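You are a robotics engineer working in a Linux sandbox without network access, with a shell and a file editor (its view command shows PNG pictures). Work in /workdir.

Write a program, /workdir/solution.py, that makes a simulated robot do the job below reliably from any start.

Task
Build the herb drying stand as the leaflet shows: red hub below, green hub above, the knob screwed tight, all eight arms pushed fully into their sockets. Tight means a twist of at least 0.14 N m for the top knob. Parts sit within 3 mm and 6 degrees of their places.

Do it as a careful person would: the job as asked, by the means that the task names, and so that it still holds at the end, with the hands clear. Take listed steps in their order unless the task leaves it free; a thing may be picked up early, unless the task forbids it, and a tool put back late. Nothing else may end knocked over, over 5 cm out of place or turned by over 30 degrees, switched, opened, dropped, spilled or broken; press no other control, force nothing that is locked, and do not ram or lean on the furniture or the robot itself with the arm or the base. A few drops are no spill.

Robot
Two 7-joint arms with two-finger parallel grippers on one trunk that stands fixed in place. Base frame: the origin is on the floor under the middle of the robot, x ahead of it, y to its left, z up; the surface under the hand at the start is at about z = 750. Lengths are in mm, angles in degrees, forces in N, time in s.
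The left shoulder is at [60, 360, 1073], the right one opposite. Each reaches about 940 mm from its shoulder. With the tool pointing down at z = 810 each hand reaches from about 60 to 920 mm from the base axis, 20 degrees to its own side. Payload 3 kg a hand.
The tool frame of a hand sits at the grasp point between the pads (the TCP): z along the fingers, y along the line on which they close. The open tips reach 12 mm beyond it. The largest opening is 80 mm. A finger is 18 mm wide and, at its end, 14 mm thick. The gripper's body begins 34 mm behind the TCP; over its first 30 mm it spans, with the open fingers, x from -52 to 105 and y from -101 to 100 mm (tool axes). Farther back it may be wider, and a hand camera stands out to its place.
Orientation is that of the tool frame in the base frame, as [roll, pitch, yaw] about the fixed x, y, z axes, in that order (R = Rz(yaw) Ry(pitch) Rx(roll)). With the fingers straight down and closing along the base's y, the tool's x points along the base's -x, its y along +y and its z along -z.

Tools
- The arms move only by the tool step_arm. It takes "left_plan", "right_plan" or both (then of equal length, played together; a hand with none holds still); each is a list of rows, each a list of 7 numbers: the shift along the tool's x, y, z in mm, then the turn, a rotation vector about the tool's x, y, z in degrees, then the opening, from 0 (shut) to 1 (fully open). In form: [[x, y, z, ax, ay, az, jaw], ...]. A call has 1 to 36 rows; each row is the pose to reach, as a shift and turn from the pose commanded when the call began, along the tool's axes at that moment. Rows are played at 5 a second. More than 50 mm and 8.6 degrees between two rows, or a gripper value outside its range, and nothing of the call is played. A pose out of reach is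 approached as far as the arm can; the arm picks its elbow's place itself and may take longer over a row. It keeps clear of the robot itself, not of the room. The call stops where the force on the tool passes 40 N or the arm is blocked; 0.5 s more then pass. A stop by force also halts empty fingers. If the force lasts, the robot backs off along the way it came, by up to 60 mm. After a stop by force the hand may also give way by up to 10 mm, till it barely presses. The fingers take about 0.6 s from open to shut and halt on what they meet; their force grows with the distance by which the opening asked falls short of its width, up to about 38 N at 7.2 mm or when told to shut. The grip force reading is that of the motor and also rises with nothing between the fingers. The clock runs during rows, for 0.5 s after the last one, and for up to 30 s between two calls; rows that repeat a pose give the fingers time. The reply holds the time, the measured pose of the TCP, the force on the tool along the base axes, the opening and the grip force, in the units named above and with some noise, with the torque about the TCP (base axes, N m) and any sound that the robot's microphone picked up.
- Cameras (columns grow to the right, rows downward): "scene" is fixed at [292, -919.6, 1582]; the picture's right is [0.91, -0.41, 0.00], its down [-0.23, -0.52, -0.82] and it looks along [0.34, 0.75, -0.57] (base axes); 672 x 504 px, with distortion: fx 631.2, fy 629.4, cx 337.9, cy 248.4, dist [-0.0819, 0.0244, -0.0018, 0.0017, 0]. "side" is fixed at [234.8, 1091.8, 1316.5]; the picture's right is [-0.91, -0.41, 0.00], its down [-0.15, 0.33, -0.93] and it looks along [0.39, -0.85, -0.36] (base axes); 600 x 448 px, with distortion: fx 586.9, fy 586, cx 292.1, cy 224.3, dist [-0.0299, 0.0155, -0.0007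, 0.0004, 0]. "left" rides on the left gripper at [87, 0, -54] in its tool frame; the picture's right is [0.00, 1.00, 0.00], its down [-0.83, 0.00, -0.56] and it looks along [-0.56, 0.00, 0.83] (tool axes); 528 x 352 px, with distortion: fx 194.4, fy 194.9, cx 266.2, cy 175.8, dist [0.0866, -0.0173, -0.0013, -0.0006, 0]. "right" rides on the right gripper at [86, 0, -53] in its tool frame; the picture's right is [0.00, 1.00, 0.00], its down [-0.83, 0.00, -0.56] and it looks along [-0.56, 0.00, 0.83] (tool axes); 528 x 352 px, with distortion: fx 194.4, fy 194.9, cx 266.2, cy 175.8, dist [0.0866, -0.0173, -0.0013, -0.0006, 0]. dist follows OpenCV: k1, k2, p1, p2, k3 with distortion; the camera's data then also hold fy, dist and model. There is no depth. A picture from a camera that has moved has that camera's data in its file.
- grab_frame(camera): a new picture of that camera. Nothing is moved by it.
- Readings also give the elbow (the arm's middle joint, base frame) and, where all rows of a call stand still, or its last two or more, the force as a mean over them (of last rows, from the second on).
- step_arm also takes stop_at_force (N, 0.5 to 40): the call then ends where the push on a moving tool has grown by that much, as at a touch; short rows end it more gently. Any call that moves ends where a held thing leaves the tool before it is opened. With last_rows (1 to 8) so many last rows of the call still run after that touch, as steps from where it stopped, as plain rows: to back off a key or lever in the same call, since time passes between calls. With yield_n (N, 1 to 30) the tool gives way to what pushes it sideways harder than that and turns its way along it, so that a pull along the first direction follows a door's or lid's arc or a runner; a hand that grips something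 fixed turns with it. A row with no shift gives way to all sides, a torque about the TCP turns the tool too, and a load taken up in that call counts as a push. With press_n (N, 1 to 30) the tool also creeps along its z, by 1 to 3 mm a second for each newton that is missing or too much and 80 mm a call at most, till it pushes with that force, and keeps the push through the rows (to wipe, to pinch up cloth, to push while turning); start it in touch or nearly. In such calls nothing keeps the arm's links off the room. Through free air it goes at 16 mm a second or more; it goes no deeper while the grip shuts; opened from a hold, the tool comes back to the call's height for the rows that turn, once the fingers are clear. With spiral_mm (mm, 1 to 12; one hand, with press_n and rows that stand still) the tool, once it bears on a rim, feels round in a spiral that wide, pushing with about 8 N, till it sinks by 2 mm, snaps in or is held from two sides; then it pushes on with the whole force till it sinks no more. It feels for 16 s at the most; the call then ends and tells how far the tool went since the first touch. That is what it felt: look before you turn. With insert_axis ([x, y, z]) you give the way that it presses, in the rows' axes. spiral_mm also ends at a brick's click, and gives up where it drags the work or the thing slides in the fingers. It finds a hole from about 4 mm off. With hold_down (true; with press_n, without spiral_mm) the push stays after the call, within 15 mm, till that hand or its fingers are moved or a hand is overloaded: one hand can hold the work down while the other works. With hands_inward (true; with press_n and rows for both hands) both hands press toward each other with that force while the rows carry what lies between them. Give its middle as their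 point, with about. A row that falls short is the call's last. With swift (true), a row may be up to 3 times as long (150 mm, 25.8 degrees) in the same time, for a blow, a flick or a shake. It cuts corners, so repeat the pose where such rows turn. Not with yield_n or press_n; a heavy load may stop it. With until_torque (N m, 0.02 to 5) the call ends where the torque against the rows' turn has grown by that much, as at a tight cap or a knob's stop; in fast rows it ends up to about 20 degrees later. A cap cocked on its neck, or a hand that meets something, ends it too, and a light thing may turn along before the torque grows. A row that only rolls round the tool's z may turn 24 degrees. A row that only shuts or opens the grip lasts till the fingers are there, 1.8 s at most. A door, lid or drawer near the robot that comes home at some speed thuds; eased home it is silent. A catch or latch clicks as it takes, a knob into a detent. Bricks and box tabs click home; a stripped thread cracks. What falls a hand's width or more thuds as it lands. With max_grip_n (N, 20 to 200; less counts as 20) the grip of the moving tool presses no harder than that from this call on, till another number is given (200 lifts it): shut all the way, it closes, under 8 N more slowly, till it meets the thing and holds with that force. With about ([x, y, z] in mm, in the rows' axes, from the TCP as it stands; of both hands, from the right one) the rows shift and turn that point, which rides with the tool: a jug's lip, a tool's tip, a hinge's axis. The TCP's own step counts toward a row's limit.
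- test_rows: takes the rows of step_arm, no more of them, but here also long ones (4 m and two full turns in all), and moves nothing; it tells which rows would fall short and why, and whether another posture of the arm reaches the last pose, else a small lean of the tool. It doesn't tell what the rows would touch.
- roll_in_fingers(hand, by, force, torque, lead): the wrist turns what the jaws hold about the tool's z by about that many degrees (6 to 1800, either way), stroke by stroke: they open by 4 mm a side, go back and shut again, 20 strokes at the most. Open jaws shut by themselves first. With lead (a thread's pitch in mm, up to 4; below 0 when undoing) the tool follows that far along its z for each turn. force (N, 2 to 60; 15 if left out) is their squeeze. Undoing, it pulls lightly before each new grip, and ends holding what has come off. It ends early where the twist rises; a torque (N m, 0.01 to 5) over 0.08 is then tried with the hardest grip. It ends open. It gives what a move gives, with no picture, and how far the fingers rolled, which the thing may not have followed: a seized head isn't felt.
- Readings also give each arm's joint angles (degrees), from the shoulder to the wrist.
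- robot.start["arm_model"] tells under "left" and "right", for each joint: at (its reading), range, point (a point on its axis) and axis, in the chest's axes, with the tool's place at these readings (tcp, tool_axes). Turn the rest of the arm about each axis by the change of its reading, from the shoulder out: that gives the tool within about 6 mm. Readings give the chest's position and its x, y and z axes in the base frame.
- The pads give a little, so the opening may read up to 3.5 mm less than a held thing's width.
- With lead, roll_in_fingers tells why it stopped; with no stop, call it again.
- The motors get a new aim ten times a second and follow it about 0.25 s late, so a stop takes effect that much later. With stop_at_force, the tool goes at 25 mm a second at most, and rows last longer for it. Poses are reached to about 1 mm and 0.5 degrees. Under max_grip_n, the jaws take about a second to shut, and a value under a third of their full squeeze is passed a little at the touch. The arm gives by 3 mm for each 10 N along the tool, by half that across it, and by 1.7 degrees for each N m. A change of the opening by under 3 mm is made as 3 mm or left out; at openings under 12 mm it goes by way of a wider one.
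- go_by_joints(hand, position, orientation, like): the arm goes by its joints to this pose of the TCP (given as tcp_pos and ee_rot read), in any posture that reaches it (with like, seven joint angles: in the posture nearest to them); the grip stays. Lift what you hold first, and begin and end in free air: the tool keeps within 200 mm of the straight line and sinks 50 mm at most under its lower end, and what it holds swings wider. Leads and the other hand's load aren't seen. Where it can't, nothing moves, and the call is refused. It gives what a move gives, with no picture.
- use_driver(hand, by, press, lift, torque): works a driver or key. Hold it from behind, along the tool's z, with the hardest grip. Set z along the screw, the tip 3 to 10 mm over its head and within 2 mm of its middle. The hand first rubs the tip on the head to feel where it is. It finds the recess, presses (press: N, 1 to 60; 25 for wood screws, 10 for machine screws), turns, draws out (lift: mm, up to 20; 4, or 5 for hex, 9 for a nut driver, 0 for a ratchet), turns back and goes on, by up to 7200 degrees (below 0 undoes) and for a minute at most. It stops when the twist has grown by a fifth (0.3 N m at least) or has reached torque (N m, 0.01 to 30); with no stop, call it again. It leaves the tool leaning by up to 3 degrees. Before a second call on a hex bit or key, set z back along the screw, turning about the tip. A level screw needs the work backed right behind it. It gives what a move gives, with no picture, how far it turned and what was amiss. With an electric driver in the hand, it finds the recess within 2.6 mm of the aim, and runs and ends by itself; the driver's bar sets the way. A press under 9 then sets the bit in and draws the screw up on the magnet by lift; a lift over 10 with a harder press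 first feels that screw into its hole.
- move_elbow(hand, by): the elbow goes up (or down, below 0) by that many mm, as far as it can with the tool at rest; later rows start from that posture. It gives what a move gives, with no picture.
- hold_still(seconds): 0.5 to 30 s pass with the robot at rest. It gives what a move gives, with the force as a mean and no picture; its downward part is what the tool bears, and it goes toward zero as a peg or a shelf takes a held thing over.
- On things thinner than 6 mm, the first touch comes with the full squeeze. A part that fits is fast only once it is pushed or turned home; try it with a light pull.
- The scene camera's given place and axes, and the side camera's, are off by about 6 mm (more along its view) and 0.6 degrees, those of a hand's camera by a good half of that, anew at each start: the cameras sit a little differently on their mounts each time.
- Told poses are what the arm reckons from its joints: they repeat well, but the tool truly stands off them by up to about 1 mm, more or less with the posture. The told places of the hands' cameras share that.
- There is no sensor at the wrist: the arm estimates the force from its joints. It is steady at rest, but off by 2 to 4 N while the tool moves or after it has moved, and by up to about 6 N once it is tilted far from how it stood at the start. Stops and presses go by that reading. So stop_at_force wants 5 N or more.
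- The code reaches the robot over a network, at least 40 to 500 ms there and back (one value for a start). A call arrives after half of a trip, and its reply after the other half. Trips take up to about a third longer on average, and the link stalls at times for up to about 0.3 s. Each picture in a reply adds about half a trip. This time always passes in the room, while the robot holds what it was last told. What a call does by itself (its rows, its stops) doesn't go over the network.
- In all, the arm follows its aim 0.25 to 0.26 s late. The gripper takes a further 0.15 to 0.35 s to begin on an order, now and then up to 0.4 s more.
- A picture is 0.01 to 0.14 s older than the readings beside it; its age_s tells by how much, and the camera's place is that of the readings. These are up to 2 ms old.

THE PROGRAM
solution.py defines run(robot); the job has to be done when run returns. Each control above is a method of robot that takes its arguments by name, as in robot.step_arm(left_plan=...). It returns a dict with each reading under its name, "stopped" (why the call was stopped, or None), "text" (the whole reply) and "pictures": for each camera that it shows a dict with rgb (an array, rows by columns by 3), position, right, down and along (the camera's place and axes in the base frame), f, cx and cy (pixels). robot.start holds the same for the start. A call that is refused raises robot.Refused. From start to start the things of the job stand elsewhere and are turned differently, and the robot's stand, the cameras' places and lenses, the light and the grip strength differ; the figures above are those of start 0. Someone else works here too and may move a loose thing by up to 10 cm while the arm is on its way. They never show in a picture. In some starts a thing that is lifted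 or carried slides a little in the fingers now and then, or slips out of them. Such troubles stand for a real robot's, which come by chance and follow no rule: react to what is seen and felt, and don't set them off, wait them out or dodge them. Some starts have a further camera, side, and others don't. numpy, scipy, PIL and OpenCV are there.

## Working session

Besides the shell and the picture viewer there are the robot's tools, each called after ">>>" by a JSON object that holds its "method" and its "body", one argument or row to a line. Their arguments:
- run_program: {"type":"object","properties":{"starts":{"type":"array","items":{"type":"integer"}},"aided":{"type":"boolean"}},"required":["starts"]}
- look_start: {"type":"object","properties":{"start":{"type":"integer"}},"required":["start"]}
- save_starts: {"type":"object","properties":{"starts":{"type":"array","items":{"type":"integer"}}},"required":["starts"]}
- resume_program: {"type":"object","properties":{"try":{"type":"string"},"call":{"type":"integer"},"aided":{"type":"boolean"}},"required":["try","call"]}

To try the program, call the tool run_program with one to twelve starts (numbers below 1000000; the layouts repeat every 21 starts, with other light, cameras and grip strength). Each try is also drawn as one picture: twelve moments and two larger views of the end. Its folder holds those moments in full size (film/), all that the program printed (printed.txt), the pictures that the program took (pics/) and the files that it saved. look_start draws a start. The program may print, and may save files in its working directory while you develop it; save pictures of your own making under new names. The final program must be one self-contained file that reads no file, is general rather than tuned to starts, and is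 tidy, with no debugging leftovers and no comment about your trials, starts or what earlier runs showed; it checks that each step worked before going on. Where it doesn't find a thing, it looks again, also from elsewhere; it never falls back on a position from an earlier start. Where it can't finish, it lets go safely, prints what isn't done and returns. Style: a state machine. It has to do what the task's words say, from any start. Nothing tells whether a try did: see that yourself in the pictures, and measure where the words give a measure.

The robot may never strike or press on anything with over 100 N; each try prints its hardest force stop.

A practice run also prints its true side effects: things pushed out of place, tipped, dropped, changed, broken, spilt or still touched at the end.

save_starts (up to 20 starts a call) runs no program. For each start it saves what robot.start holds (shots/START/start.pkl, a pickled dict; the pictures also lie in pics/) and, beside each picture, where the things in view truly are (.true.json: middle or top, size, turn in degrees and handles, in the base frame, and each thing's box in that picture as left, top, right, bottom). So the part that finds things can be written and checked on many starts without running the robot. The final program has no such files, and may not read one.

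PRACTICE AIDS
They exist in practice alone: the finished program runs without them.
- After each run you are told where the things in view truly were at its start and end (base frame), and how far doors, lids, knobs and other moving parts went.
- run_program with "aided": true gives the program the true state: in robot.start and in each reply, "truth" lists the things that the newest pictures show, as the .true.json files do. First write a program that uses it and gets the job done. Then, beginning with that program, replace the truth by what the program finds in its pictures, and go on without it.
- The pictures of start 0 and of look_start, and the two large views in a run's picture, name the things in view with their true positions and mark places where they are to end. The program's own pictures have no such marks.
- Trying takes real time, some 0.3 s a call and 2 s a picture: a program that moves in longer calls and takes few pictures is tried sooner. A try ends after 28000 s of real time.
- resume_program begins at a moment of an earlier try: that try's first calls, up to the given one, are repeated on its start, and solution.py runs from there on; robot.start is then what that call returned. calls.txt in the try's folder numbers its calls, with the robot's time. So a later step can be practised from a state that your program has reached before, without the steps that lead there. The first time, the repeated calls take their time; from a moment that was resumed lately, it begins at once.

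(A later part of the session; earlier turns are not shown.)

```bash
cd /workdir && cat src/d_vision.py src/e_arm.py
```

```text
# ----------------------------------------------------------------------------
# Vision: colours, and poses from edges
# ----------------------------------------------------------------------------

def ramp(value, none, full):
    return np.clip((value - none) / (full - none), 0, 1)


def likeness(rgb, colour):
    """How much each pixel looks like a material, from 0 to 1."""
    r, g, b = np.moveaxis(np.maximum(rgb, 0) + 6.0, -1, 0)
    warm, cool, top = np.log(r / g), np.log(b / g), np.maximum(np.maximum(r, g), b)
    if colour == "red":
        return ramp(warm, 0.42, 0.7) * ramp(warm + cool, -0.15, 0.15)
    if colour == "green":
        return ramp(warm, -0.1, -0.25) * ramp(cool, -0.12, -0.3)
    if colour == "wood":
        return ramp(warm - cool, 0.15, 0.4) * ramp(warm, 0.0, 0.1) * ramp(warm, 0.8, 0.6) * ramp(top, 45, 80)
    if colour == "brass":
        return ramp(cool, -0.35, -0.7) * ramp(warm, -0.05, 0.08) * ramp(warm, 0.7, 0.5)
    if colour == "brown":
        matt = ramp(warm, 0.18, 0.35) * ramp(cool, -0.15, -0.35) * ramp(top, 190, 140)
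        return np.maximum(matt, 0.4 * ramp(warm, -0.02, 0.1) * ramp(top, 240, 205)) * ramp(warm, 1.0, 0.8)
    if colour == "iron":
        return ramp(warm - cool, -0.12, 0.08) * ramp(warm - cool, 0.75, 0.5) * ramp(top, 210, 160)
    if colour == "rubber":
        return ramp(top, 140, 90)
    return ramp(warm - cool, 0.16, 0.02) * ramp(cool, -0.2, -0.1) * ramp(top, 35, 60)   # the blue mat


def camera_pose(picture):
    return frame(picture["position"], picture["along"], picture["right"])


def behind(eye, points, bodies, tools, grow):
    """Which points (base frame) one of the bodies, grown by some mm, hides from eye."""
    rays, reach = unit(points - eye), np.linalg.norm(points - eye, axis=1)
    found = np.zeros(len(points), bool)
    for body in bodies:
        back = inverse(body.placed(tools))
        found |= body.shape.hit(apply(back, eye), rays @ back[:3, :3].T, reach - 2.5 * grow, grow)
    return found


class View:
    """One picture of a hand's camera, with where both hands stood."""

    def __init__(self, picture, side, tools, widths, mounts):
        self.side, self.tools, self.mounts = side, tools, mounts
        self.width = widths[side]
        self.rgb = np.asarray(picture["rgb"], np.float32)
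        self.lens = np.array([[picture["f"], 0, picture["cx"]],
                              [0, picture.get("fy", picture["f"]), picture["cy"]], [0, 0, 1.0]])
        self.dist = np.asarray(picture.get("dist", np.zeros(5)), float)
        self.hands = [Body("hand", HERE, s, gripper_shape(widths[s], s != side)) for s in tools]

    @property
    def eye(self):
        return self.tools[self.side] @ self.mounts[self.side]

    def project(self, points):
        """Pixels of points that are given in the camera's frame."""
        x, y = np.clip(points[:, :2] / np.maximum(points[:, 2:], 1.0), -1.9, 1.9).T
        k1, k2, p1, p2, k3 = self.dist
        r2 = np.minimum(x * x + y * y, 3.6)
        gain = 1 + r2 * (k1 + r2 * (k2 + r2 * k3))
        bent = np.column_stack([x * gain + 2 * p1 * x * y + p2 * (r2 + 2 * x * x),
                                y * gain + 2 * p2 * x * y + p1 * (r2 + 2 * y * y)])
        return bent * np.diag(self.lens)[:2] + self.lens[:2, 2]

    def within(self, pixels, margin=5):
        return np.all((pixels > margin) & (pixels < np.array(self.rgb.shape[1::-1]) - 1 - margin), axis=-1)

    def sample(self, pixels):
        pixels = pixels.astype(np.float32)
        return cv2.remap(self.rgb, pixels[..., 0], pixels[..., 1], cv2.INTER_CUBIC, borderMode=cv2.BORDER_REPLICATE)

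    def hidden(self, points, bodies):
        return behind(self.eye[:3, 3], points, bodies + self.hands, self.tools, 1.0)


class Edges:
    """The edges that a body should show in a view, and what the picture has near them."""

    def __init__(self, view, eye, body, others):
        self.view, self.shape = view, body.shape
        placed = body.placed(view.tools)
        T = inverse(eye) @ placed
        origin = inverse(T)[:3, 3]
        rows, keep = body.shape.edges(origin)
        seen = apply(T, rows[:, :3])
        keep &= (seen[:, 2] > 15) & view.within(view.project(seen))
        rows = rows[keep]
        reach = np.linalg.norm(rows[:, :3] - origin, axis=1)
        rays = unit(rows[:, :3] - origin)
        keep = ~body.shape.hit(origin, rays, reach - 0.5, -0.15)
        keep[keep] = ~view.hidden(apply(placed, rows[keep, :3]), [b for b in others if b is not body])
        keep &= np.linalg.norm(np.cross(rays, rows[:, 3:6]), axis=1) > 0.15
        rows, rays = rows[keep], rays[keep]

        across = unit(np.cross(rays, rows[:, 3:6]))
        one, two = (body.shape.hit(origin, unit(rays + s * across * 1.5 / view.lens[0, 0]), 1e4) for s in (1, -1))
        across[np.where(rows[:, 9] == HOLE, np.sum(across * rows[:, 6:9], 1) < 0, one & ~two)] *= -1
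        keep = rows[:, 9] != SMOOTH
        keep[~keep] = ~body.shape.hit(origin, unit(rays + across * 0.3 / view.lens[0, 0])[~keep], 1e4)
        rows, across = rows[keep], across[keep]
        self.hole = rows[:, 9] == HOLE
        self.outline = (one != two)[keep] & ~self.hole

        self.points = apply(T, rows[:, :3])
        self.pixels = view.project(self.points)
        along = view.project(apply(T, rows[:, :3] + 0.1 * rows[:, 3:6])) - self.pixels
        self.normals = unit(along[:, ::-1] * (1, -1))
        outward = view.project(apply(T, rows[:, :3] + 0.1 * across)) - self.pixels
        self.normals *= np.where(np.sum(outward * self.normals, 1) < 0, -1, 1)[:, None]

    def search(self, span):
        """For each point the offset (px) of the best edge within span along its normal, and its weight."""
        steps = np.arange(-span - 3, span + 3.01, 0.5)
        line = self.pixels[:, None] + steps[:, None] * self.normals[:, None]
        along = (self.normals[:, ::-1] * (1, -1))[:, None]
        profile = sum(self.view.sample(line + k * along) for k in (-1, 0, 1)) / 3
        n = len(steps) - 10

        def at(values, k):
            return values[:, 5 + k:5 + k + n]

        change = (at(profile, 2) - at(profile, -2)) / 2 + at(profile, 1) - at(profile, -1)
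        strength = np.linalg.norm(change, axis=2)
        like = likeness(profile, self.shape.colour)
        inner, outer = (at(like, -3) + at(like, -5)) / 2, (at(like, 3) + at(like, 5)) / 2
        fits = np.where(self.outline[:, None], (0.05 + inner) * (1 - 0.75 * outer), 0.1 + 0.4 * np.maximum(inner, outer))
        fits = np.where(self.hole[:, None], (change.sum(2) < 0) * (0.3 + 0.7 * inner), fits)
        worth = fits * ramp(strength, 6, 40)
        peak = np.zeros_like(strength, bool)
        peak[:, 1:-1] = (strength[:, 1:-1] >= strength[:, :-2]) & (strength[:, 1:-1] > strength[:, 2:])
        offsets = steps[5:-5]
        best = np.argmax(peak * worth * strength ** 0.3 * np.exp(-(offsets / span) ** 2), 1).clip(1, n - 2)
        row = np.arange(len(best))
        a, b, c = (strength[row, best + k] for k in (-1, 0, 1))
        fine = 0.25 * np.clip((a - c) / np.minimum(a - 2 * b + c, -1e-6), -1, 1)
        return offsets[best] + fine, (peak * worth)[row, best]

    def slopes(self, T):
        """How the points move along their normals (px) as a frame at T (camera's frame) shifts and turns."""
        gradient = np.column_stack([np.sum((self.view.project(self.points + 0.05 * d) - self.pixels) * self.normals, 1)
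                                    for d in (X, Y, Z)]) / 0.05 @ T[:3, :3]
        return np.hstack([gradient, np.radians(np.cross(apply(inverse(T), self.points), gradient))])


class Free:
    """Bodies whose common pose is to be measured, and how far it may be off along and about the axes of pivot.

    Riders move with them, but their edges are not looked at."""

    def __init__(self, bodies, spread, pivot=None, riders=()):
        self.bodies, self.riders, self.spread = bodies, list(riders), np.asarray(spread, float)
        self.pivot = bodies[0].T @ shift(z=MIDDLE[bodies[0].kind]) if pivot is None else pivot
        self.rests = [inverse(self.pivot) @ body.T for body in bodies + self.riders]
        self.step = np.zeros(6)
        self.tally = np.zeros((1, 2))   # for each view, how many edge points were expected and how many found

    def place(self, step):
        self.step = step
        for body, rest in zip(self.bodies + self.riders, self.rests):
            body.T = self.pivot @ nudge(step) @ rest

    @property
    def in_view(self):
        return self.tally[:, 0].sum() >= 30

    def match(self, views=slice(None)):
        """The share of the expected edges that were found."""
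        expected, found = self.tally[views].sum(0)
        return found / max(expected, 20)

    def lever(self, point, tools):
        """How a point (base frame) that rides with the bodies moves with their step."""
        T = self.bodies[0].placed(tools) @ inverse(self.rests[0])
        return T[:3, :3] @ np.hstack([np.eye(3), np.radians(np.cross(np.eye(3), apply(inverse(T), point))).T])


VIEW_SPREAD = np.array([0.35, 0.35, 0.35, 0.08, 0.08, 0.08, 0.15])   # camera's pose and the outlines' bias (px)
MOUNT_SPREAD = np.array([4.0, 4.0, 5.0, 0.4, 0.4, 0.4])


def fit(views, free, others=(), spans=(6, 4, 3, 2, 2), told_mount=None):
    """Moves the free bodies until their edges lie on those of the views; gives the covariance of their steps.

    With told_mount, the mount of the views' camera is measured too."""
    moving = [body for f in free for body in f.bodies]
    others = moving + [body for body in others if body not in moving]
    lead = 6 * len(free) + 6
    spread = np.concatenate([f.spread for f in free] + [MOUNT_SPREAD] + [VIEW_SPREAD] * len(views))
    drift = np.zeros((len(views), 7))
    mounts, side = views[0].mounts, views[0].side
    for span in spans:
        off = np.zeros(6) if told_mount is None else between(told_mount, mounts[side])
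        H = np.diag(spread ** -2.0)
        pull = -np.concatenate([f.step for f in free] + [off, drift.ravel()]) / spread ** 2
        for i, f in enumerate(free):
            f.tally = np.zeros((len(views), 2))
            for (v, view), (body, rest) in product(enumerate(views), zip(f.bodies, f.rests)):
                eye = view.eye @ nudge(drift[v, :6])
                edges = Edges(view, eye, body, others)
                if len(edges.points) < 4:
                    continue
                offset, weight = edges.search(span + 1.5 * body.shape.roughness)
                miss = offset - drift[v, 6] * edges.outline
                J = np.zeros((len(miss), len(spread)))
                J[:, 6 * i:6 * i + 6] = edges.slopes(inverse(eye) @ body.placed(view.tools) @ inverse(rest))
                camera = -edges.slopes(HERE)
                J[:, lead - 6:lead] = camera * (told_mount is not None)
                J[:, lead + 7 * v:lead + 7 * v + 7] = np.column_stack([camera, edges.outline])
                plain = edges.outline | edges.hole
                slack = 1 + body.shape.roughness * view.lens[0, 0] / edges.points[:, 2]
                f.tally[v] += plain.sum(), np.sum(plain * ramp(weight, 0.02, 0.25) * ramp(np.abs(miss) / slack, 1.6, 0.8))
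                weight = weight / (1 + (miss / slack / (0.3 * span)) ** 2) ** 1.5 / (0.7 * slack) ** 2
                H += J.T @ (J * weight[:, None])
                pull += J.T @ (weight * miss)
        variances = np.linalg.inv(H)
        step = variances @ pull
        drift += step[lead:].reshape(-1, 7)
        if told_mount is not None:
            mounts[side] = mounts[side] @ nudge(step[lead - 6:lead])
        for i, f in enumerate(free):
            f.place(f.step + step[6 * i:6 * i + 6])
    return variances


def measure(views, free, others=(), tries=6, enough=0.85, hints=()):
    """Fits from the believed pose, then from the hinted steps and others near it as long as the match is poor.

    Gives the best match."""
    guesses = np.random.default_rng(tries).normal(size=(tries - 1, 6)) * free.spread * 0.7
    best = None
    for step in (free.step, *hints, *(free.step + guesses)):
        free.place(step)
        fit(views, [free], others)
        if best is None or free.match() > best[0] + 0.01:
            best = free.match(), free.step, free.tally
        if best[0] > enough:
            break
    free.place(best[1])
    free.tally = best[2]
    return best[0]


# ----------------------------------------------------------------------------
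# The arms: postures, and how near they come to things
# ----------------------------------------------------------------------------

SIDES = ("left", "right")
SIGN = {"left": 1.0, "right": -1.0}
OTHER = {"left": "right", "right": "left"}
DOWN = turn(Y, 180)
JOINT_LOW = np.array([-164, -99, -164, 6, -164, -33, -209.0])
JOINT_HIGH = np.array([164, 99, 164, 174, 164, 179, 119.0])
UPPER_ARM, FOREARM, ELBOW_OFFSET, WRIST_OFFSET, HAND_LENGTH = 316.0, 384.0, 82.5, 88.0, 207.0


def spin(axis, radians):
    """Rotation matrices about one of the axes 0, 1, 2."""
    radians = np.asarray(radians, float)
    R = np.zeros(radians.shape + (3, 3))
    i, j = (axis + 1) % 3, (axis + 2) % 3
    R[..., axis, axis] = 1
    R[..., i, i] = R[..., j, j] = np.cos(radians)
    R[..., j, i] = np.sin(radians)
    R[..., i, j] = -R[..., j, i]
    return R


class Linkage:
    """One arm's kinematics; joint angles as the robot reads them."""

    def __init__(self, side, chest):
        self.shoulder = np.asarray(chest, float) + (60.0, 360.0 * SIGN[side], 0.0)
        self.sense = np.array([-SIGN[side], 1, -SIGN[side], -1, -SIGN[side], -1, -SIGN[side]])
        self.zero = np.array([0, 0, 0, 0, 0, 180.0, 0])

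    def forward(self, joints):
        """Elbows, wrists and tool poses for rows of joint angles."""
        q = np.radians(np.atleast_2d(joints) * self.sense + self.zero).T
        R = spin(2, q[0]) @ spin(1, q[1]) @ spin(2, q[2])
        elbow = self.shoulder + R @ (ELBOW_OFFSET, 0, UPPER_ARM)
        R = R @ spin(1, -q[3])
        wrist = elbow + R @ (-ELBOW_OFFSET, 0, FOREARM)
        R = R @ spin(2, q[4]) @ spin(1, -q[5])
        tools = np.tile(HERE, (len(wrist), 1, 1))
        tools[:, :3, 3] = wrist + R @ (WRIST_OFFSET, 0, -HAND_LENGTH)
        tools[:, :3, :3] = R @ DOWN[:3, :3] @ spin(2, q[6])
        return elbow, wrist, tools

    def may_reach(self, places, ways):
        """Whether the arm is long enough for tools at these places that point these ways."""
        back = places - HAND_LENGTH * ways - self.shoulder
        return np.hypot(np.sum(back * ways, -1), np.linalg.norm(np.cross(back, ways), axis=-1) - WRIST_OFFSET) < 718

    def postures(self, T):
        """The postures within the joints' ranges that put the tool at T, as rows of joint angles."""
        last = np.radians(np.arange(JOINT_LOW[6], JOINT_HIGH[6], 1.5) * self.sense[6])
        R6 = T[:3, :3] @ spin(2, -last) @ DOWN[:3, :3]
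        back = np.einsum("nji,nj->ni", R6, self.shoulder - T[:3, 3] + R6 @ (WRIST_OFFSET, 0, -HAND_LENGTH))
        a, b = np.hypot(UPPER_ARM, ELBOW_OFFSET), np.hypot(FOREARM, ELBOW_OFFSET)
        cos = (np.sum(back ** 2, 1) - a * a - b * b) / (2 * a * b)
        q4 = -np.arccos(cos.clip(-1, 1)) - np.arctan2(ELBOW_OFFSET, UPPER_ARM) - np.arctan2(ELBOW_OFFSET, FOREARM)
        sx, _, sz = (spin(1, q4) @ (-ELBOW_OFFSET, 0, -UPPER_ARM) + (ELBOW_OFFSET, 0, -FOREARM)).T
        ok = (np.abs(cos) < 1) & (np.abs(back[:, 1]) < np.abs(sx))
        q5 = np.arcsin(-back[ok, 1] / sx[ok])
        q5 = np.r_[q5, np.pi - q5]
        last, R6, back, q4, sx, sz = (np.concatenate([v[ok], v[ok]]) for v in (last, R6, back, q4, sx, sz))
        q6 = np.arctan2(back[:, 0], back[:, 2]) - np.arctan2(sx * np.cos(q5), sz)
        R = R6 @ spin(1, q6) @ spin(2, -q5) @ spin(1, q4)
        q1, q2, q3 = np.arctan2(R[:, 1, 2], R[:, 0, 2]), np.arccos(R[:, 2, 2].clip(-1, 1)), np.arctan2(R[:, 2, 1], -R[:, 2, 0])
        q = np.vstack([np.column_stack([q1 + k * np.pi, q2 * (1 - 2 * k), q3 + k * np.pi, q4, q5, q6, last]) for k in (0, 1)])
        middle = (JOINT_LOW + JOINT_HIGH) / 2
        joints = middle + wrap((np.degrees(q) - self.zero) * self.sense - middle)
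        return joints[np.all((joints > JOINT_LOW + 2) & (joints < JOINT_HIGH - 2), 1) & (joints[:, 3] > 35)]

    @staticmethod
    def strain(joints):
        """How awkward postures are: near a joint's end, stretched out or with the elbow swung far."""
        room = np.minimum(joints - JOINT_LOW, JOINT_HIGH - joints)
        return (3 * np.sum(ramp(room, 25, 0) ** 2, -1) + 4 * ramp(joints[..., 3], 65, 35) ** 2
                + (joints[..., 2] / 50) ** 2 + (joints[..., 0] / 120) ** 2 + (joints[..., 4] / 160) ** 2)

    def easiest(self, T, near=None, bond=1.0):
        """The strain and joint angles of the best posture for T, kept close to near if given."""
        joints = self.postures(T)
        if not len(joints):
            return np.inf, None
        cost = self.strain(joints)
        if near is not None:
            cost = cost + bond * np.sum(((joints - near) / 60) ** 2, 1)
        return cost.min(), joints[cost.argmin()]
```

```bash
cd /workdir && cat src/f_rig.py src/g_room.py
```

```text
# ----------------------------------------------------------------------------
# The robot: readings, rows and pictures
# ----------------------------------------------------------------------------

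FULL_OPENING = 80.0


def line(A, B, pace=45.0, swing=8.0):
    """Poses from A (left out) straight to B, at most pace mm and swing degrees apart."""
    step = between(A, B)
    n = int(np.ceil(max(np.linalg.norm(step[:3]) / pace, np.linalg.norm(step[3:]) / swing, 1)))
    return [A @ nudge(step * k / n) for k in range(1, n + 1)]


class Rig:
    def __init__(self, robot):
        self.robot = robot
        self.links = {s: Linkage(s, robot.start["chest position"]) for s in SIDES}
        self.tools, self.widths, self.joints, self.forces, self.torques = {}, {}, {}, {}, {}
        self.read(robot.start)
        self.openings = dict(self.widths)
        self.told_mounts = {s: inverse(self.tools[s]) @ camera_pose(robot.start["pictures"][s]) for s in SIDES}
        self.mounts = dict(self.told_mounts)

    def read(self, reply):
        self.reply = reply
        for s in SIDES:
            axes = Rotation.from_euler("xyz", reply[s + "_ee_rot"], degrees=True).as_matrix()
            self.tools[s] = pose(reply[s + "_tcp_pos"], axes)
            self.widths[s] = float(reply[s + "_width"])
            self.joints[s] = np.array(reply[s + "_joint angles"], float)
            self.forces[s] = np.array(reply[s + "_force"], float)
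            self.torques[s] = np.array(reply[s + "_ft_torque"], float)
        return reply["stopped"] if "stopped" in reply else None

    def play(self, paths, **options):
        """Takes the hands through lists of poses; tells why it was stopped, if it was."""
        count = max(len(path) for path in paths.values())
        paths = {s: path + path[-1:] * (count - len(path)) for s, path in paths.items()}
        for begin in range(0, count, 20):
            plans = {}
            for s, path in paths.items():
                start = self.tools[s] if begin == 0 else path[begin - 1]
                jaw = float(np.clip(self.openings[s] / FULL_OPENING, 0, 1))
                plans[s + "_plan"] = [[*map(float, between(start, T)), jaw] for T in path[begin:begin + 20]]
            stopped = self.read(self.robot.step_arm(**plans, **options))
            if stopped:
                return stopped
        return None

    def go(self, goals, pace=45.0, swing=8.0, rest=0, **options):
        return self.play({s: line(self.tools[s], T, pace, swing) + [T] * rest for s, T in goals.items()}, **options)

    def still(self, sides, rows=1, **options):
        """Rows that leave the commanded poses as they are."""
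        plans = {s + "_plan": [[0.0] * 6 + [float(np.clip(self.openings[s] / FULL_OPENING, 0, 1))]] * rows for s in sides}
        return self.read(self.robot.step_arm(**plans, **options))

    def grip(self, openings, **options):
        self.openings.update(openings)
        return self.still(openings, 2, **options)

    def swing_to(self, side, T, joints):
        angles = Rotation.from_matrix(T[:3, :3]).as_euler("xyz", degrees=True)
        return self.read(self.robot.go_by_joints(hand=side, position=T[:3, 3].tolist(), orientation=angles.tolist(),
                                                 like=joints.tolist()))

    def look(self, side):
        picture = self.robot.grab_frame(camera=side)["pictures"][side]
        return View(picture, side, dict(self.tools), dict(self.widths), self.mounts)


# ----------------------------------------------------------------------------
# Free space: clearances, ways and places to look from
# ----------------------------------------------------------------------------

CORNERS = np.array([(i, j, k) for i in (-1, 1) for j in (-1, 1) for k in (-1, 1)], float)
HAND_CLOUD = gripper_shape(60).cloud(16.0)
HAND_BALLS = np.array([(0, 50, -5, 10), (0, -50, -5, 10), (0, 72, -70, 31), (0, -72, -70, 31), (0, 0, -70, 35),
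                       (88, 0, -58, 18), (0, 0, -130, 55), (0, 0, -210, 48.0)])   # centres and radii, inside an open hand
FAR_AWAY = 1e4 * Z
BALL_RADII = np.array([48, 48, 50, 62, 78, 72, 65, 65, 70.0])
JOINT_LEVERS = np.radians([700, 700, 350, 450, 220, 240, 130])   # mm that the hand may go for a degree of each joint
MARGINS = 28, 14
DETOURS = ((0, 0, 60), (-40, 0, 120), (-110, 40, 80), (-90, 0, 200), (-30, 110, 90), (-120, 130, 10), (0, 200, 40),
           (-200, 100, 160), (-180, 0, 280))


def arm_balls(link, joints):
    """Centres of balls that cover an arm from the back of the hand to the elbow."""
    elbow, wrist, tool = (v[0] for v in link.forward(joints))
    return np.vstack([apply(tool, np.outer((-150, -190, -225), Z)), wrist + np.outer(np.linspace(0, 1, 6), elbow - wrist)])


class Board:
    """The work board: the pose of its top's middle and its half sizes. The leaflet leans back behind it."""
    THICKNESS, RIM = 9.0, 10.0

    def __init__(self, T, half):
        self.T, self.half, self.top = T, np.asarray(half, float), T[2, 3]

    def inside(self, points):
        """How far points lie inside the board's outline."""
        return (self.half - np.abs(apply(inverse(self.T), points)[..., :2])).min(-1)

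    def height(self, points):
        return self.top - self.THICKNESS * (self.inside(points) < -2)

    def gap(self, points, headroom=0.0):
        x, y, z = apply(inverse(self.T), points).T
        before = self.half[0] + 58 + 0.5 * z - x + np.clip(np.abs(y) - 280, 0, 100)
        return np.minimum(points[:, 2] - self.height(points) - headroom, before)


class Space:
    """The room as one hand meets it; the other hand counts at each of the tool poses in visits.

    Headroom keeps the hand that much higher over the board, where things may lie that it doesn't know of."""

    def __init__(self, rig, board, side, bodies, visits, headroom):
        self.link, self.board, self.headroom, other = rig.links[side], board, headroom, OTHER[side]
        carried = np.vstack([HAND_CLOUD] + [apply(b.T, CLOUDS[b.kind]) for b in bodies if b.hand == other])
        clouds = [apply(b.T, CLOUDS[b.kind]) for b in bodies if b.hand is None] + [apply(T, carried) for T in visits]
        self.points = np.vstack(clouds + [FAR_AWAY])
        self.tree = cKDTree(self.points)
        balls = arm_balls(rig.links[other], rig.joints[other]) - rig.tools[other][:3, 3]
        self.balls = np.vstack([balls + place for place in [T[:3, 3] for T in visits] or [FAR_AWAY]])
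        self.radii = np.resize(BALL_RADII, len(self.balls)) + 10
        self.load = np.vstack([apply(b.T, CLOUDS[b.kind][::3]) for b in bodies if b.hand == side] + [np.zeros((0, 3))])

    def hand_gap(self, T, width):
        """The hand's least distance from anything; the body counts as a little bigger than it is."""
        boxes = hand_boxes(round(width))
        centres, halves = boxes[:, :3], boxes[:, 12:] + 3.0 * (np.arange(len(boxes)) >= 6)[:, None]
        gap = self.board.gap(apply(T, (centres[:, None] + CORNERS * halves[:, None]).reshape(-1, 3)), self.headroom).min()
        near = self.tree.query_ball_point(apply(T, -70 * Z), 190)
        points = apply(inverse(T), np.vstack([self.points[near], self.balls]))
        beyond = np.abs(points[:, None] - centres) - halves
        distance = (np.linalg.norm(np.maximum(beyond, 0), axis=2) + np.minimum(beyond.max(2), 0)).min(1)
        distance[len(near):] -= self.radii
        return min(gap, distance.min(), 50.0)

    def gaps(self, points, most=70.0):
        """The points' distances from anything."""
        flat = points.reshape(-1, 3)
        gaps = np.minimum(self.tree.query(flat, distance_upper_bound=most)[0], self.board.gap(flat, self.headroom))
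        return np.minimum(gaps, np.min(cdist(flat, self.balls) - self.radii, axis=1)).reshape(points.shape[:-1])

    def arm_gap(self, joints):
        return np.min(self.gaps(arm_balls(self.link, joints), 120) - BALL_RADII)

    def load_gap(self, T):
        return np.min(self.gaps(apply(T, self.load)), initial=np.inf) - 4

    def gap(self, joints, width):
        T = self.link.forward(joints)[2][0]
        return min(self.hand_gap(T, width), self.arm_gap(joints), self.load_gap(T))

    def clear(self, start, goal, width, margin):
        """Whether the way from posture to posture keeps the margin; at its ends it may be as near as they are."""
        ends = [min(self.gap(joints, width), margin) - 2 for joints in (start, goal)]
        length = np.abs(goal - start) @ JOINT_LEVERS
        shares = np.linspace(0, 1, 3 + int(length / 25))[1:-1]
        wanted = np.minimum(np.minimum(ends[0] + 0.08 * length * shares, ends[1] + 0.08 * length * (1 - shares)), margin)
        order = np.argsort(np.arange(len(shares)) * 0.618 % 1)
        return all(self.gap(start + shares[k] * (goal - start), width) >= wanted[k] for k in order)

    def detours(self, joints):
        """Postures near to one, with the tool drawn back, raised or taken toward its own shoulder."""
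        T, aside = self.link.forward(joints)[2][0], np.sign(self.link.shoulder[1])
        offsets = [-60 * T[:3, 2], -140 * T[:3, 2]] + [np.array(offset) * (1, aside, 1) for offset in DETOURS]
        found = [self.link.easiest(pose(offset) @ T, joints, 4.0)[1] for offset in offsets]
        return [joints for joints in found if joints is not None]

    def route(self, start, goal, width):
        """Postures through which the joints take the arm clear of everything to goal, or None."""
        if self.clear(start, goal, width, MARGINS[0]):
            return [goal]
        detours = [q for joints in (start, (start + goal) / 2, goal) for q in self.detours(joints)]
        for margin in MARGINS:
            stops = np.array([start, goal] + [q for q in detours if self.gap(q, width) > margin])
            lengths = cdist(stops * JOINT_LEVERS, stops * JOINT_LEVERS, "cityblock") + 100
            clear = lru_cache(maxsize=None)(lambda a, b: self.clear(stops[a], stops[b], width, margin))
            for _ in range(120):
                after = dijkstra(lengths, indices=1, return_predecessors=True)[1]
                way = [0]
                while after[way[-1]] >= 0:
                    way.append(after[way[-1]])
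                if way[-1] != 1:
                    break
                blocked = next((leg for leg in zip(way, way[1:]) if not clear(*leg)), None)
                if blocked is None:
                    return list(stops[way[1:]])
                lengths[blocked] = lengths[blocked[::-1]] = np.inf
        return None


@lru_cache(maxsize=None)
def hand_boxes(width):
    return gripper_shape(width).boxes


def vantages(rig, space, side, points, bodies, wish, distance, seed):
    """Tool poses and postures from which the hand's camera has a good view of points, the best first.

    wish rates rows of ways from the points to the camera, and of the tool's axes: the lower, the better."""
    target, link, mount = points.mean(0), rig.links[side], rig.mounts[side]
    low, high = (0, 0, 0, -0.95, -0.65, distance[0]), (2 * np.pi, 2 * np.pi, 1, 0.95, 0.3, distance[1])
    yaw, slant, lean, u, v, far = np.random.default_rng(seed).uniform(low, high, (40000, 6)).T
    R = spin(2, slant) @ spin(0, np.radians(100) * lean) @ spin(2, yaw) @ DOWN[:3, :3]
    ray = unit(np.column_stack([u, v, np.ones_like(u)]))
    way = -np.einsum("nij,nj->ni", R @ mount[:3, :3], ray)
    places = target + far[:, None] * way - R @ mount[:3, 3]
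    seen = far[:, None, None] * ray[:, None] + (points - target) @ (R @ mount[:3, :3])
    outside = np.mean(np.any(np.abs(seen[..., :2]) > seen[..., 2:] * (1.15, 0.78), axis=2), axis=1)
    crossed = ramp(SIGN[side] * (rig.tools[OTHER[side]][1, 3] - places[:, 1] + 100 * R[:, 1, 2]), -40, 120)
    cost = 8 * outside + 3 * crossed + 0.6 * u * u + (far - distance[0]) / 70 + 0.6 * lean ** 2 + wish(way, R)

    order = np.argsort(cost)
    order = order[link.may_reach(places[order], R[order, :, 2])]
    balls = places[order, None] + HAND_BALLS[:, :3] @ R[order].transpose(0, 2, 1)
    order = order[np.all(space.gaps(balls) > HAND_BALLS[:, 3] + 12, axis=1)]

    hands = [Body("hand", HERE, s, gripper_shape(rig.widths[s], s != side)) for s in SIDES]
    found = []
    for k in order[:600]:
        if len(found) > 2 and cost[k] > found[2][0]:
            break
        T = pose(places[k], R[k])
        gap = min(space.hand_gap(T, rig.widths[side]), space.load_gap(T))
        strain, joints = link.easiest(T, rig.joints[side], 0.12) if gap > 14 else (np.inf, None)
        if joints is None or (len(found) > 2 and cost[k] + strain > found[2][0]):
            continue
        gap = min(gap, space.arm_gap(joints))
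        if gap > 14:
            covered = behind((T @ mount)[:3, 3], points, bodies + hands, {**rig.tools, side: T}, 2.0).mean()
            found.append((cost[k] + strain + 6 * covered + 2 * ramp(gap, 35, 14), T, joints))
            found.sort(key=first)
    return [option[1:] for option in found[:6]]
```

```bash
cd /workdir && cat src/h_find.py src/i_plan.py
```

```text
# ----------------------------------------------------------------------------
# Finding things: the board by its mat, the parts by their colour and outline
# ----------------------------------------------------------------------------

TABLE_HEIGHT = 750.0
CELL = 2.0
LYING = turn(Y, -90)   # the axis level, x up
FINE_CLOUDS = {kind: shape.cloud(1.5) for kind, shape in SHAPES.items()}
ON_RESTS = {"post": 23.0, "arm": 14.0}   # how high the rests hold the long things' axes
RISE = {"foot": 6.0, "post": 20.0, "arm": 12.0}   # the height over the board at which a kind is looked for


class TopView:
    """A view laid out on a level plane around the pose T, as if seen from above."""

    def __init__(self, view, T, half, known=()):
        self.eye, self.T = view.eye[:3, 3], T
        u, v = np.meshgrid(*[np.arange(-h, h, CELL) for h in half], indexing="ij")
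        self.points = apply(T, np.stack([u, v, 0 * u], -1))
        points = self.points.reshape(-1, 3)
        seen = apply(inverse(view.eye), points)
        pixels = view.project(seen)
        shown = (seen[:, 2] > 0.4 * np.linalg.norm(seen, axis=1)) & view.within(pixels, 2)
        beyond = points[shown] + 40 * unit(points[shown] - self.eye)
        shown[shown] = ~behind(self.eye, beyond, view.hands + list(known), view.tools, 2.0)
        self.shown = shown.reshape(u.shape)
        self.rgb = view.sample(pixels.reshape(*u.shape, 2))

    def share(self, colour, unseen=0.0):
        return np.where(self.shown, likeness(self.rgb, colour), unseen).astype(np.float32)

    def response(self, share, kind, T):
        """How well the colour shares fit the outline that a thing at T would show, with its middle over each cell."""
        back = inverse(self.T)
        eye, points = apply(back, self.eye), apply(back @ T, FINE_CLOUDS[kind])
        flat = eye + (points - eye) * eye[2] / (eye[2] - points[:, 2:])
        cells = np.round((flat - apply(back @ T, MIDDLE[kind] * Z))[:, :2] / CELL).astype(int)
        reach = np.abs(cells).max(0) + 5
        inner = np.zeros(2 * reach + 1, np.uint8)
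        inner[tuple((cells + reach).T)] = 1
        outer = cv2.dilate(inner, np.ones((7, 7))) - inner
        inner = cv2.erode(inner, np.ones((2, 2)))
        return cv2.filter2D(share, -1, inner / inner.sum() - outer / outer.sum(), borderType=cv2.BORDER_CONSTANT)

    def best_place(self, share, kind, T, near):
        """The best response within the cells near, and T shifted to that place."""
        response = np.where(near, self.response(share, kind, T), -1)
        place = self.points[np.unravel_index(response.argmax(), near.shape)]
        return float(response.max()), shift(*(place - apply(T, MIDDLE[kind] * Z))[:2]) @ T


def find_board(views):
    """The board whose mat the views show, or None."""
    tops = [TopView(view, shift(750, 0, TABLE_HEIGHT + Board.THICKNESS), (400, 850)) for view in views]
    mat = sum(top.share("mat") for top in tops) / np.maximum(sum(top.shown * 1 for top in tops), 1) > 0.45
    mat = cv2.morphologyEx(mat.astype(np.uint8), cv2.MORPH_OPEN, np.ones((9, 9)))
    count, labels, stats, _ = cv2.connectedComponentsWithStats(mat)
    if count < 2 or stats[1:, cv2.CC_STAT_AREA].max() * CELL ** 2 < 5e4:
        return None
    points = tops[0].points[labels == 1 + stats[1:, cv2.CC_STAT_AREA].argmax()]
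    boxes = [(turn(Z, yaw), np.percentile(apply(turn(Z, -yaw), points[::7]), (0.5, 99.5), axis=0)) for yaw in np.arange(-30, 30, 0.5)]
    T, (low, high) = min(boxes, key=lambda box: np.prod(np.diff(box[1], axis=0)[0, :2]))
    return Board(T @ pose((low + high) / 2), (high - low)[:2] / 2 * 1.01 + Board.RIM)


@lru_cache(maxsize=None)
def ways_to_lie(kind):
    """For each way in which a thing may rest on level ground: its poses at all headings, the middle over the origin."""
    def lying(tilt, height, period, step):
        T = shift(z=height) @ tilt @ shift(z=-MIDDLE[kind])
        return [turn(Z, yaw) @ T for yaw in np.arange(0, period, step)]

    if kind in HUBS:
        return [lying(HERE, 13, 90, 7.5), lying(DOWN, 13, 90, 7.5)]
    if kind == "spacer":
        return [[HERE], lying(LYING, 15, 180, 15)]
    if kind == "knob":
        return [[HERE], lying(LYING, 14, 360, 20)]
    if kind == "post":
        return [lying(LYING, height, 360, 4) for height in (ON_RESTS[kind], 15)]
    if kind == "arm":
        return [lying(LYING, height, 180, 5) for height in (ON_RESTS[kind], 6)]
    return [[HERE]]


def spot(view, board, kind, known, count):
    """Places in a view that look like a kind of thing: for each a score and the poses that it may have there."""
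    top = TopView(view, board.T @ shift(x=20, z=RISE.get(kind, 14.0)), board.half + (55, 35), known)
    share = top.share(SHAPES[kind].colour, 0.2)
    if SHAPES[kind].colour == "wood":
        ground = top.eye + (top.points - top.eye) * (top.eye[2] - board.top) / (top.eye[2] - top.T[2, 3])
        share *= board.inside(ground) > Board.RIM + 2
    ways = ways_to_lie(kind)
    under = pose((*top.eye[:2], board.top), board.T[:3, :3])
    long = kind in ON_RESTS
    rough = np.array([top.response(share, kind, under @ T) for T in ways[0]])
    peaks, found = rough.max(0), []
    for _ in range(count):
        cell = np.unravel_index(peaks.argmax(), peaks.shape)
        if peaks[cell] < 0.15:
            break
        place = top.points[cell]
        near = np.linalg.norm(top.points - place, axis=-1) < 20
        ground = pose((*place[:2], board.height(place)), board.T[:3, :3])
        likely = np.argsort(-rough[:, near].max(1))[:6]
        groups = [ground @ np.array(ways[0])[likely]] if long else [ground @ np.array(way) for way in ways]
        if kind in HUBS and abs(board.inside(place) + 8) < 25:
            groups += [[over_edge(board, T, tilt) for T in groups[0]] for tilt in (10, 20)]
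        options = [max((top.best_place(share, kind, T, near) for T in group), key=first) for group in groups]
        score, T = max(options, key=first)
        if score > 0.25:
            found.append((score, [option for rating, option in options if rating > score - 0.15]))
        covered = cKDTree(apply(T, CLOUDS[kind])[:, :2]).query(top.points[..., :2], distance_upper_bound=18)[0] < 18
        peaks[near | covered] = 0
    return found


def over_edge(board, T, tilt):
    """A hub's pose, tilted as it would be with one side on the board's nearest edge and the other on the table."""
    middle = apply(T, MIDDLE["red"] * Z)
    local = apply(inverse(board.T), middle)[:2]
    k = np.argmin(board.half - np.abs(local))
    outward = board.T[:3, k] * np.sign(local[k])
    return pose((*middle[:2], board.top + 3.5 + 0.28 * tilt)) @ turn(np.cross(Z, outward), tilt) @ pose(-middle) @ T


def recognise(view, board, kind, known, count=2):
    """The things of a kind that a view shows apart from the known ones, as (rating, body), the best first."""
    found = []
    for score, poses in spot(view, board, kind, known, count):
        rolls = (0, 30, 60) if kind == "post" else (0,)
        match, body = best_of(view, board, kind, [T @ turn(Z, roll) for T in poses for roll in rolls], known)
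        if kind not in ON_RESTS and body.T[2, 2] < 0.7:
            match, body = best_of(view, board, kind, [body.T] + look_alikes(view, board, body), known)
        if match > 0.5:
            found.append((score + match, body))
    return sorted(found, key=first, reverse=True)


def best_of(view, board, kind, poses, known):
    """The match and the body that fit a view best from one of the poses; lying tipped over takes a better match."""
    bodies = [Body(kind, T) for T in poses]
    matches = np.array([measure([view], resting(body, board, 5), known, 14 if kind == "knob" else 4) for body in bodies])
    tipped = np.array([kind not in ON_RESTS and body.T[2, 2] < 0.7 for body in bodies])
    best = np.argmax(matches - 0.06 * tipped - 0.015 * (np.arange(len(poses)) > 0))
    return matches[best], bodies[best]


def look_alikes(view, board, body):
    """Other poses along the line of sight that look much the same: on or off the rests, or standing upright."""
    eye, middle = view.eye[:3, 3], body.middle
    if body.kind in ON_RESTS:
        ways = [(way[0][2, 3], body.T) for way in ways_to_lie(body.kind)]
        ways = [(z, T) for z, T in ways if abs(board.height(middle) + z - middle[2]) > 3]
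    else:
        ways = [(MIDDLE[body.kind], turn(Z, heading(body.T[:3, 1])))] if body.T[2, 2] < 0.7 else []
    places = [eye + (middle - eye) * (board.height(middle) + z - eye[2]) / (middle[2] - eye[2]) for z, _ in ways]
    return [pose(place, T[:3, :3]) @ shift(z=-MIDDLE[body.kind]) for place, (_, T) in zip(places, ways)]


def resting(body, board, doubt):
    """A body at rest, free to be measured: it may be off by doubt mm along the ground.

    If it is near to lying flat, it is taken to do so."""
    axis, middle = body.T[:3, 2], body.middle
    rise, tilt = 2.5, 4.0
    for way in ways_to_lie(body.kind):
        height = board.height(middle) + apply(way[0], MIDDLE[body.kind] * Z)[2]
        if abs(angle(axis, Z) - angle(way[0][:3, 2], Z)) < 4 and abs(middle[2] - height) < 3.5:
            level = axis * (Z if abs(axis[2]) > 0.7 else X + Y)
            body.T = frame((*middle[:2], height), level, body.T[:3, 0]) @ shift(z=-MIDDLE[body.kind])
            rise, tilt = 0.5, 0.5
    roll, yaw = 12 if body.kind == "post" else tilt, 2 if body.kind in ON_RESTS else 5
    return Free([body], [doubt, doubt, rise, roll, tilt, yaw], frame(body.middle, Z, body.T[:3, 2] + 1e-3 * X))


# ----------------------------------------------------------------------------
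# Planning: which hand holds a thing where, so that it can be both taken and put in place
# ----------------------------------------------------------------------------

APPROACH, LIFT = 45.0, 50.0


class Grasp(NamedTuple):
    T: np.ndarray        # the tool's pose in the thing's frame
    width: float         # what the opening reads when the thing is held
    cost: float
    firm: bool = True    # whether it will do for fitting the thing to another

    @property
    def opening(self):
        return self.width + 18


@lru_cache(maxsize=None)
def grasps(kind):
    """The ways in which a thing can be held."""
    def around(base, width, leans, cost, yaws=range(0, 360, 15), depth=0.0):
        """Across base's z, with the hand leaning away from that axis."""
        return [Grasp(base @ turn(Z, yaw) @ turn(Y, sign * lean) @ DOWN @ shift(z=-depth), width, cost(lean))
                for yaw, lean in product(yaws, leans) for sign in (1, -1)[:1 + (lean > 0)]]

    if kind in HUBS:
        notches = np.arange(0, 360, 90) + 45 * (kind == "red")
        found = around(shift(z=12), 42.8, np.arange(0, 38, 7.5), lambda lean: (lean / 32) ** 4, notches, 5)
        for tube in (socket(kind, k) @ shift(z=-8) for k in range(4)):
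            loose = around(tube, 17.6, range(30, 101, 10), lambda lean: 1.2 + ((lean - 60) / 50) ** 2, depth=2)
            found += [grasp._replace(firm=False) for grasp in loose]
        return found
    if kind in ("spacer", "knob"):
        base, width = (shift(z=20), 29.4) if kind == "spacer" else (shift(z=18), 27.9)
        return (around(base, width, range(0, 76, 15), lambda lean: (lean / 55) ** 2)
                + around(base @ shift(z=2), width, range(39, 52, 3), lambda lean: 5.0, range(0, 360, 10), depth=5.5))
    if kind == "foot":
        return around(shift(z=32), 41.7, range(0, 22, 7), lambda lean: (lean / 30) ** 2)
    if kind == "post":
        return around(shift(z=88), 21.6, range(55, 106, 10), lambda lean: ((lean - 85) / 35) ** 2)
    found = []
    for z, depth in product((45, 57, 70, 85), (3, 7.3)):
        found += around(shift(z=z), 11.1, range(40, 121, 10), lambda lean: ((lean - 75) / 45) ** 2 + 2 * (depth > 5), depth=depth)
    return [grasp._replace(cost=grasp.cost + 4 * blindness(grasp.T)) for grasp in found]


def blindness(tool):
    """How badly the camera of a hand that holds an arm sees the socket before the arm's end, from 0 to 1."""
    camera, mouth = np.array([87.0, 0, -54]), -13 * Z
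    x, _, z = apply(inverse(tool), mouth) - camera
    bearing = np.degrees(np.arctan2(-x, z))
    return max(ramp(bearing, 60, 72), ramp(bearing, 4, -6), ramp(angle(apply(tool, camera) - mouth, Z), 28, 12))


def relabelled(body):
    """The poses that a thing can as well be said to have."""
    ends = [HERE]
    if body.kind in ("spacer", "arm"):
        ends.append(shift(z=2 * MIDDLE[body.kind]) @ turn(X, 180))
    T = body.T
    if body.kind in ("spacer", "knob", "arm") and abs(T[2, 2]) < 0.9:
        T = frame(T[:3, 3], T[:3, 2], Z)
    return [T @ end for end in ends]


class Goal(NamedTuple):
    """Where a thing is let go, the pose from which it goes straight there, and what speaks against this choice."""
    T: np.ndarray
    before: np.ndarray
    cost: float = 0.0
    is_joint: bool = False


class Plan(NamedTuple):
    cost: float
    side: str
    T: np.ndarray        # the thing's pose before it is taken
    grasp: Grasp
    goal: Goal


class Reach:
    """What it costs a hand to stand at tool poses."""

    def __init__(self, space):
        self.space, self.known = space, {}

    def __call__(self, T, opening):
        key = opening, *np.round(T[:3, 1:].ravel() * np.tile((50, 50, 1), 3)).astype(int)
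            self.known[key] = self.rate(T, opening)

    def rate(self, T, opening):
        if T[2, 2] > 0.3 or not self.space.link.may_reach(T[:3, 3], T[:3, 2]):
            return np.inf, None
        strain, joints = self.space.link.easiest(T)
        gap = self.space.hand_gap(T, opening) if joints is not None else 0
        if gap < 1 or self.space.arm_gap(joints) < 0:
            return np.inf, None
        return strain + 2 * ramp(gap, 4, 1), joints

    def along(self, poses, opening):
        """The greatest cost on straight ways through the poses."""
        return max(self(T, opening)[0] for A, B in zip(poses, poses[1:]) for T in [A] + line(A, B, 16))


def best_goal(reach, grasp, goals, start, limit=np.inf):
    """The cost and the goal to which a thing in this grasp is best taken from the posture start."""
    options = []
    for goal in goals:
        if goal.cost < limit and (grasp.firm or not goal.is_joint):
            cost, joints = reach(goal.T @ grasp.T, grasp.opening)
            if joints is not None:
                options.append((cost, goal.cost + np.sum(((joints - start) / 220) ** 2), goal))
    best = limit, None
    for cost, extra, goal in sorted(options, key=lambda option: option[0] + option[1]):
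        if cost + extra >= best[0]:
            break
        T = goal.T @ grasp.T
        cost = extra + (cost + reach.along([goal.before @ grasp.T, T, T @ shift(z=-APPROACH)], grasp.opening)) / 2
        if cost < best[0]:
            best = cost, goal
    return best


def make_plan(bench, body, goals, lift=LIFT * Z, avoid=()):
    """The easiest way for a hand to take a thing to one of the goals, or None; avoid lists tool poses that failed."""
    best = Plan(np.inf, None, None, None, None)
    for side in sorted(SIDES, key=lambda side: -SIGN[side] * body.middle[1]):
        taking, carrying = Reach(bench.space(side, visits=[])), Reach(bench.space(side, body, visits=[]))
        options = []
        for T, grasp in product(relabelled(body), grasps(body.kind)):
            tool = T @ grasp.T
            steep = tool[2, 2] < -0.45 or tool[2, 3] > bench.board.top + 60
            if steep and grasp.cost < best.cost and (grasp.firm or not any(goal.is_joint for goal in goals)):
                cost = grasp.cost + sum(2 * np.exp(-np.sum((between(tool, other) / 15) ** 2)) for other in avoid)
                options.append((cost + taking(tool, grasp.opening)[0], cost, T, grasp))
        for least, cost, T, grasp in sorted(options, key=first):
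            if least >= best.cost:
                break
            tool = T @ grasp.T
            rest, goal = best_goal(carrying, grasp, goals, taking(tool, grasp.opening)[1], best.cost - least)
            if goal is not None:
                worst = max(taking.along([tool @ shift(z=-APPROACH), tool], grasp.opening),
                            carrying.along([tool, pose(lift) @ tool], grasp.width))
                best = min(best, Plan((least + cost + worst) / 2 + rest, side, T, grasp, goal), key=first)
    return best if best.side else None


class Joint(NamedTuple):
    """How a part goes on its host, down its own z."""
    host: str
    seat: np.ndarray     # the part's place in the host's frame
    entry: float         # how far above that place the two meet
    headings: int        # in how many ways it fits round its axis
    releases: tuple      # how far above its place it may be let go; below floor it is pushed home
    floor: float = 0.0   # how far above its place it comes to rest
    aim: float = 0.0     # how far beside the axis, along the seat's x, it is brought to the host


def on_post(kind):
    return shift(z=SEAT[kind] - SEAT["post"])


def in_socket(hub, k):
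    """An arm is aimed high: a stand that gives way to it lifts the socket, and so toward the arm's line."""
    return Joint(hub, socket(hub, k) @ shift(z=-SOCKET_DEPTH), SOCKET_DEPTH, 24, (-2,), aim=2.0)


JOINTS = {"post": Joint("foot", shift(z=SEAT["post"]), 22.0, 4, (-1,)),
          "red": Joint("post", on_post("red"), POST_TOP - on_post("red")[2, 3], 4, (1, 12, 24, 36, 50)),
          "spacer": Joint("post", on_post("spacer"), POST_TOP - on_post("spacer")[2, 3], 24, (1, 12, 24)),
          "green": Joint("post", on_post("green"), POST_TOP - on_post("green")[2, 3], 4, (1,)),
          "knob": Joint("green", shift(z=SEAT["knob"] - SEAT["green"]), 12.0, 24, (6.0,), 7.1),
          **{f"{hub} arm {n + 1}": in_socket(hub, k) for hub in HUBS for n, k in enumerate((0, 1, 3, 2))}}
HOVER = 5.0


def kind_of(name):
    return "arm" if "arm" in name else name


def seat_goals(joint, host):
    """The ways in which a part can be put on its host at the pose host."""
    seats = [host @ joint.seat @ turn(Z, 360 * k / joint.headings) for k in range(joint.headings)]
    return [Goal(T @ shift(z=release), T @ shift(z=joint.entry + HOVER + 25), max(release, 0) / 30, True)
            for T in seats for release in joint.releases]
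```

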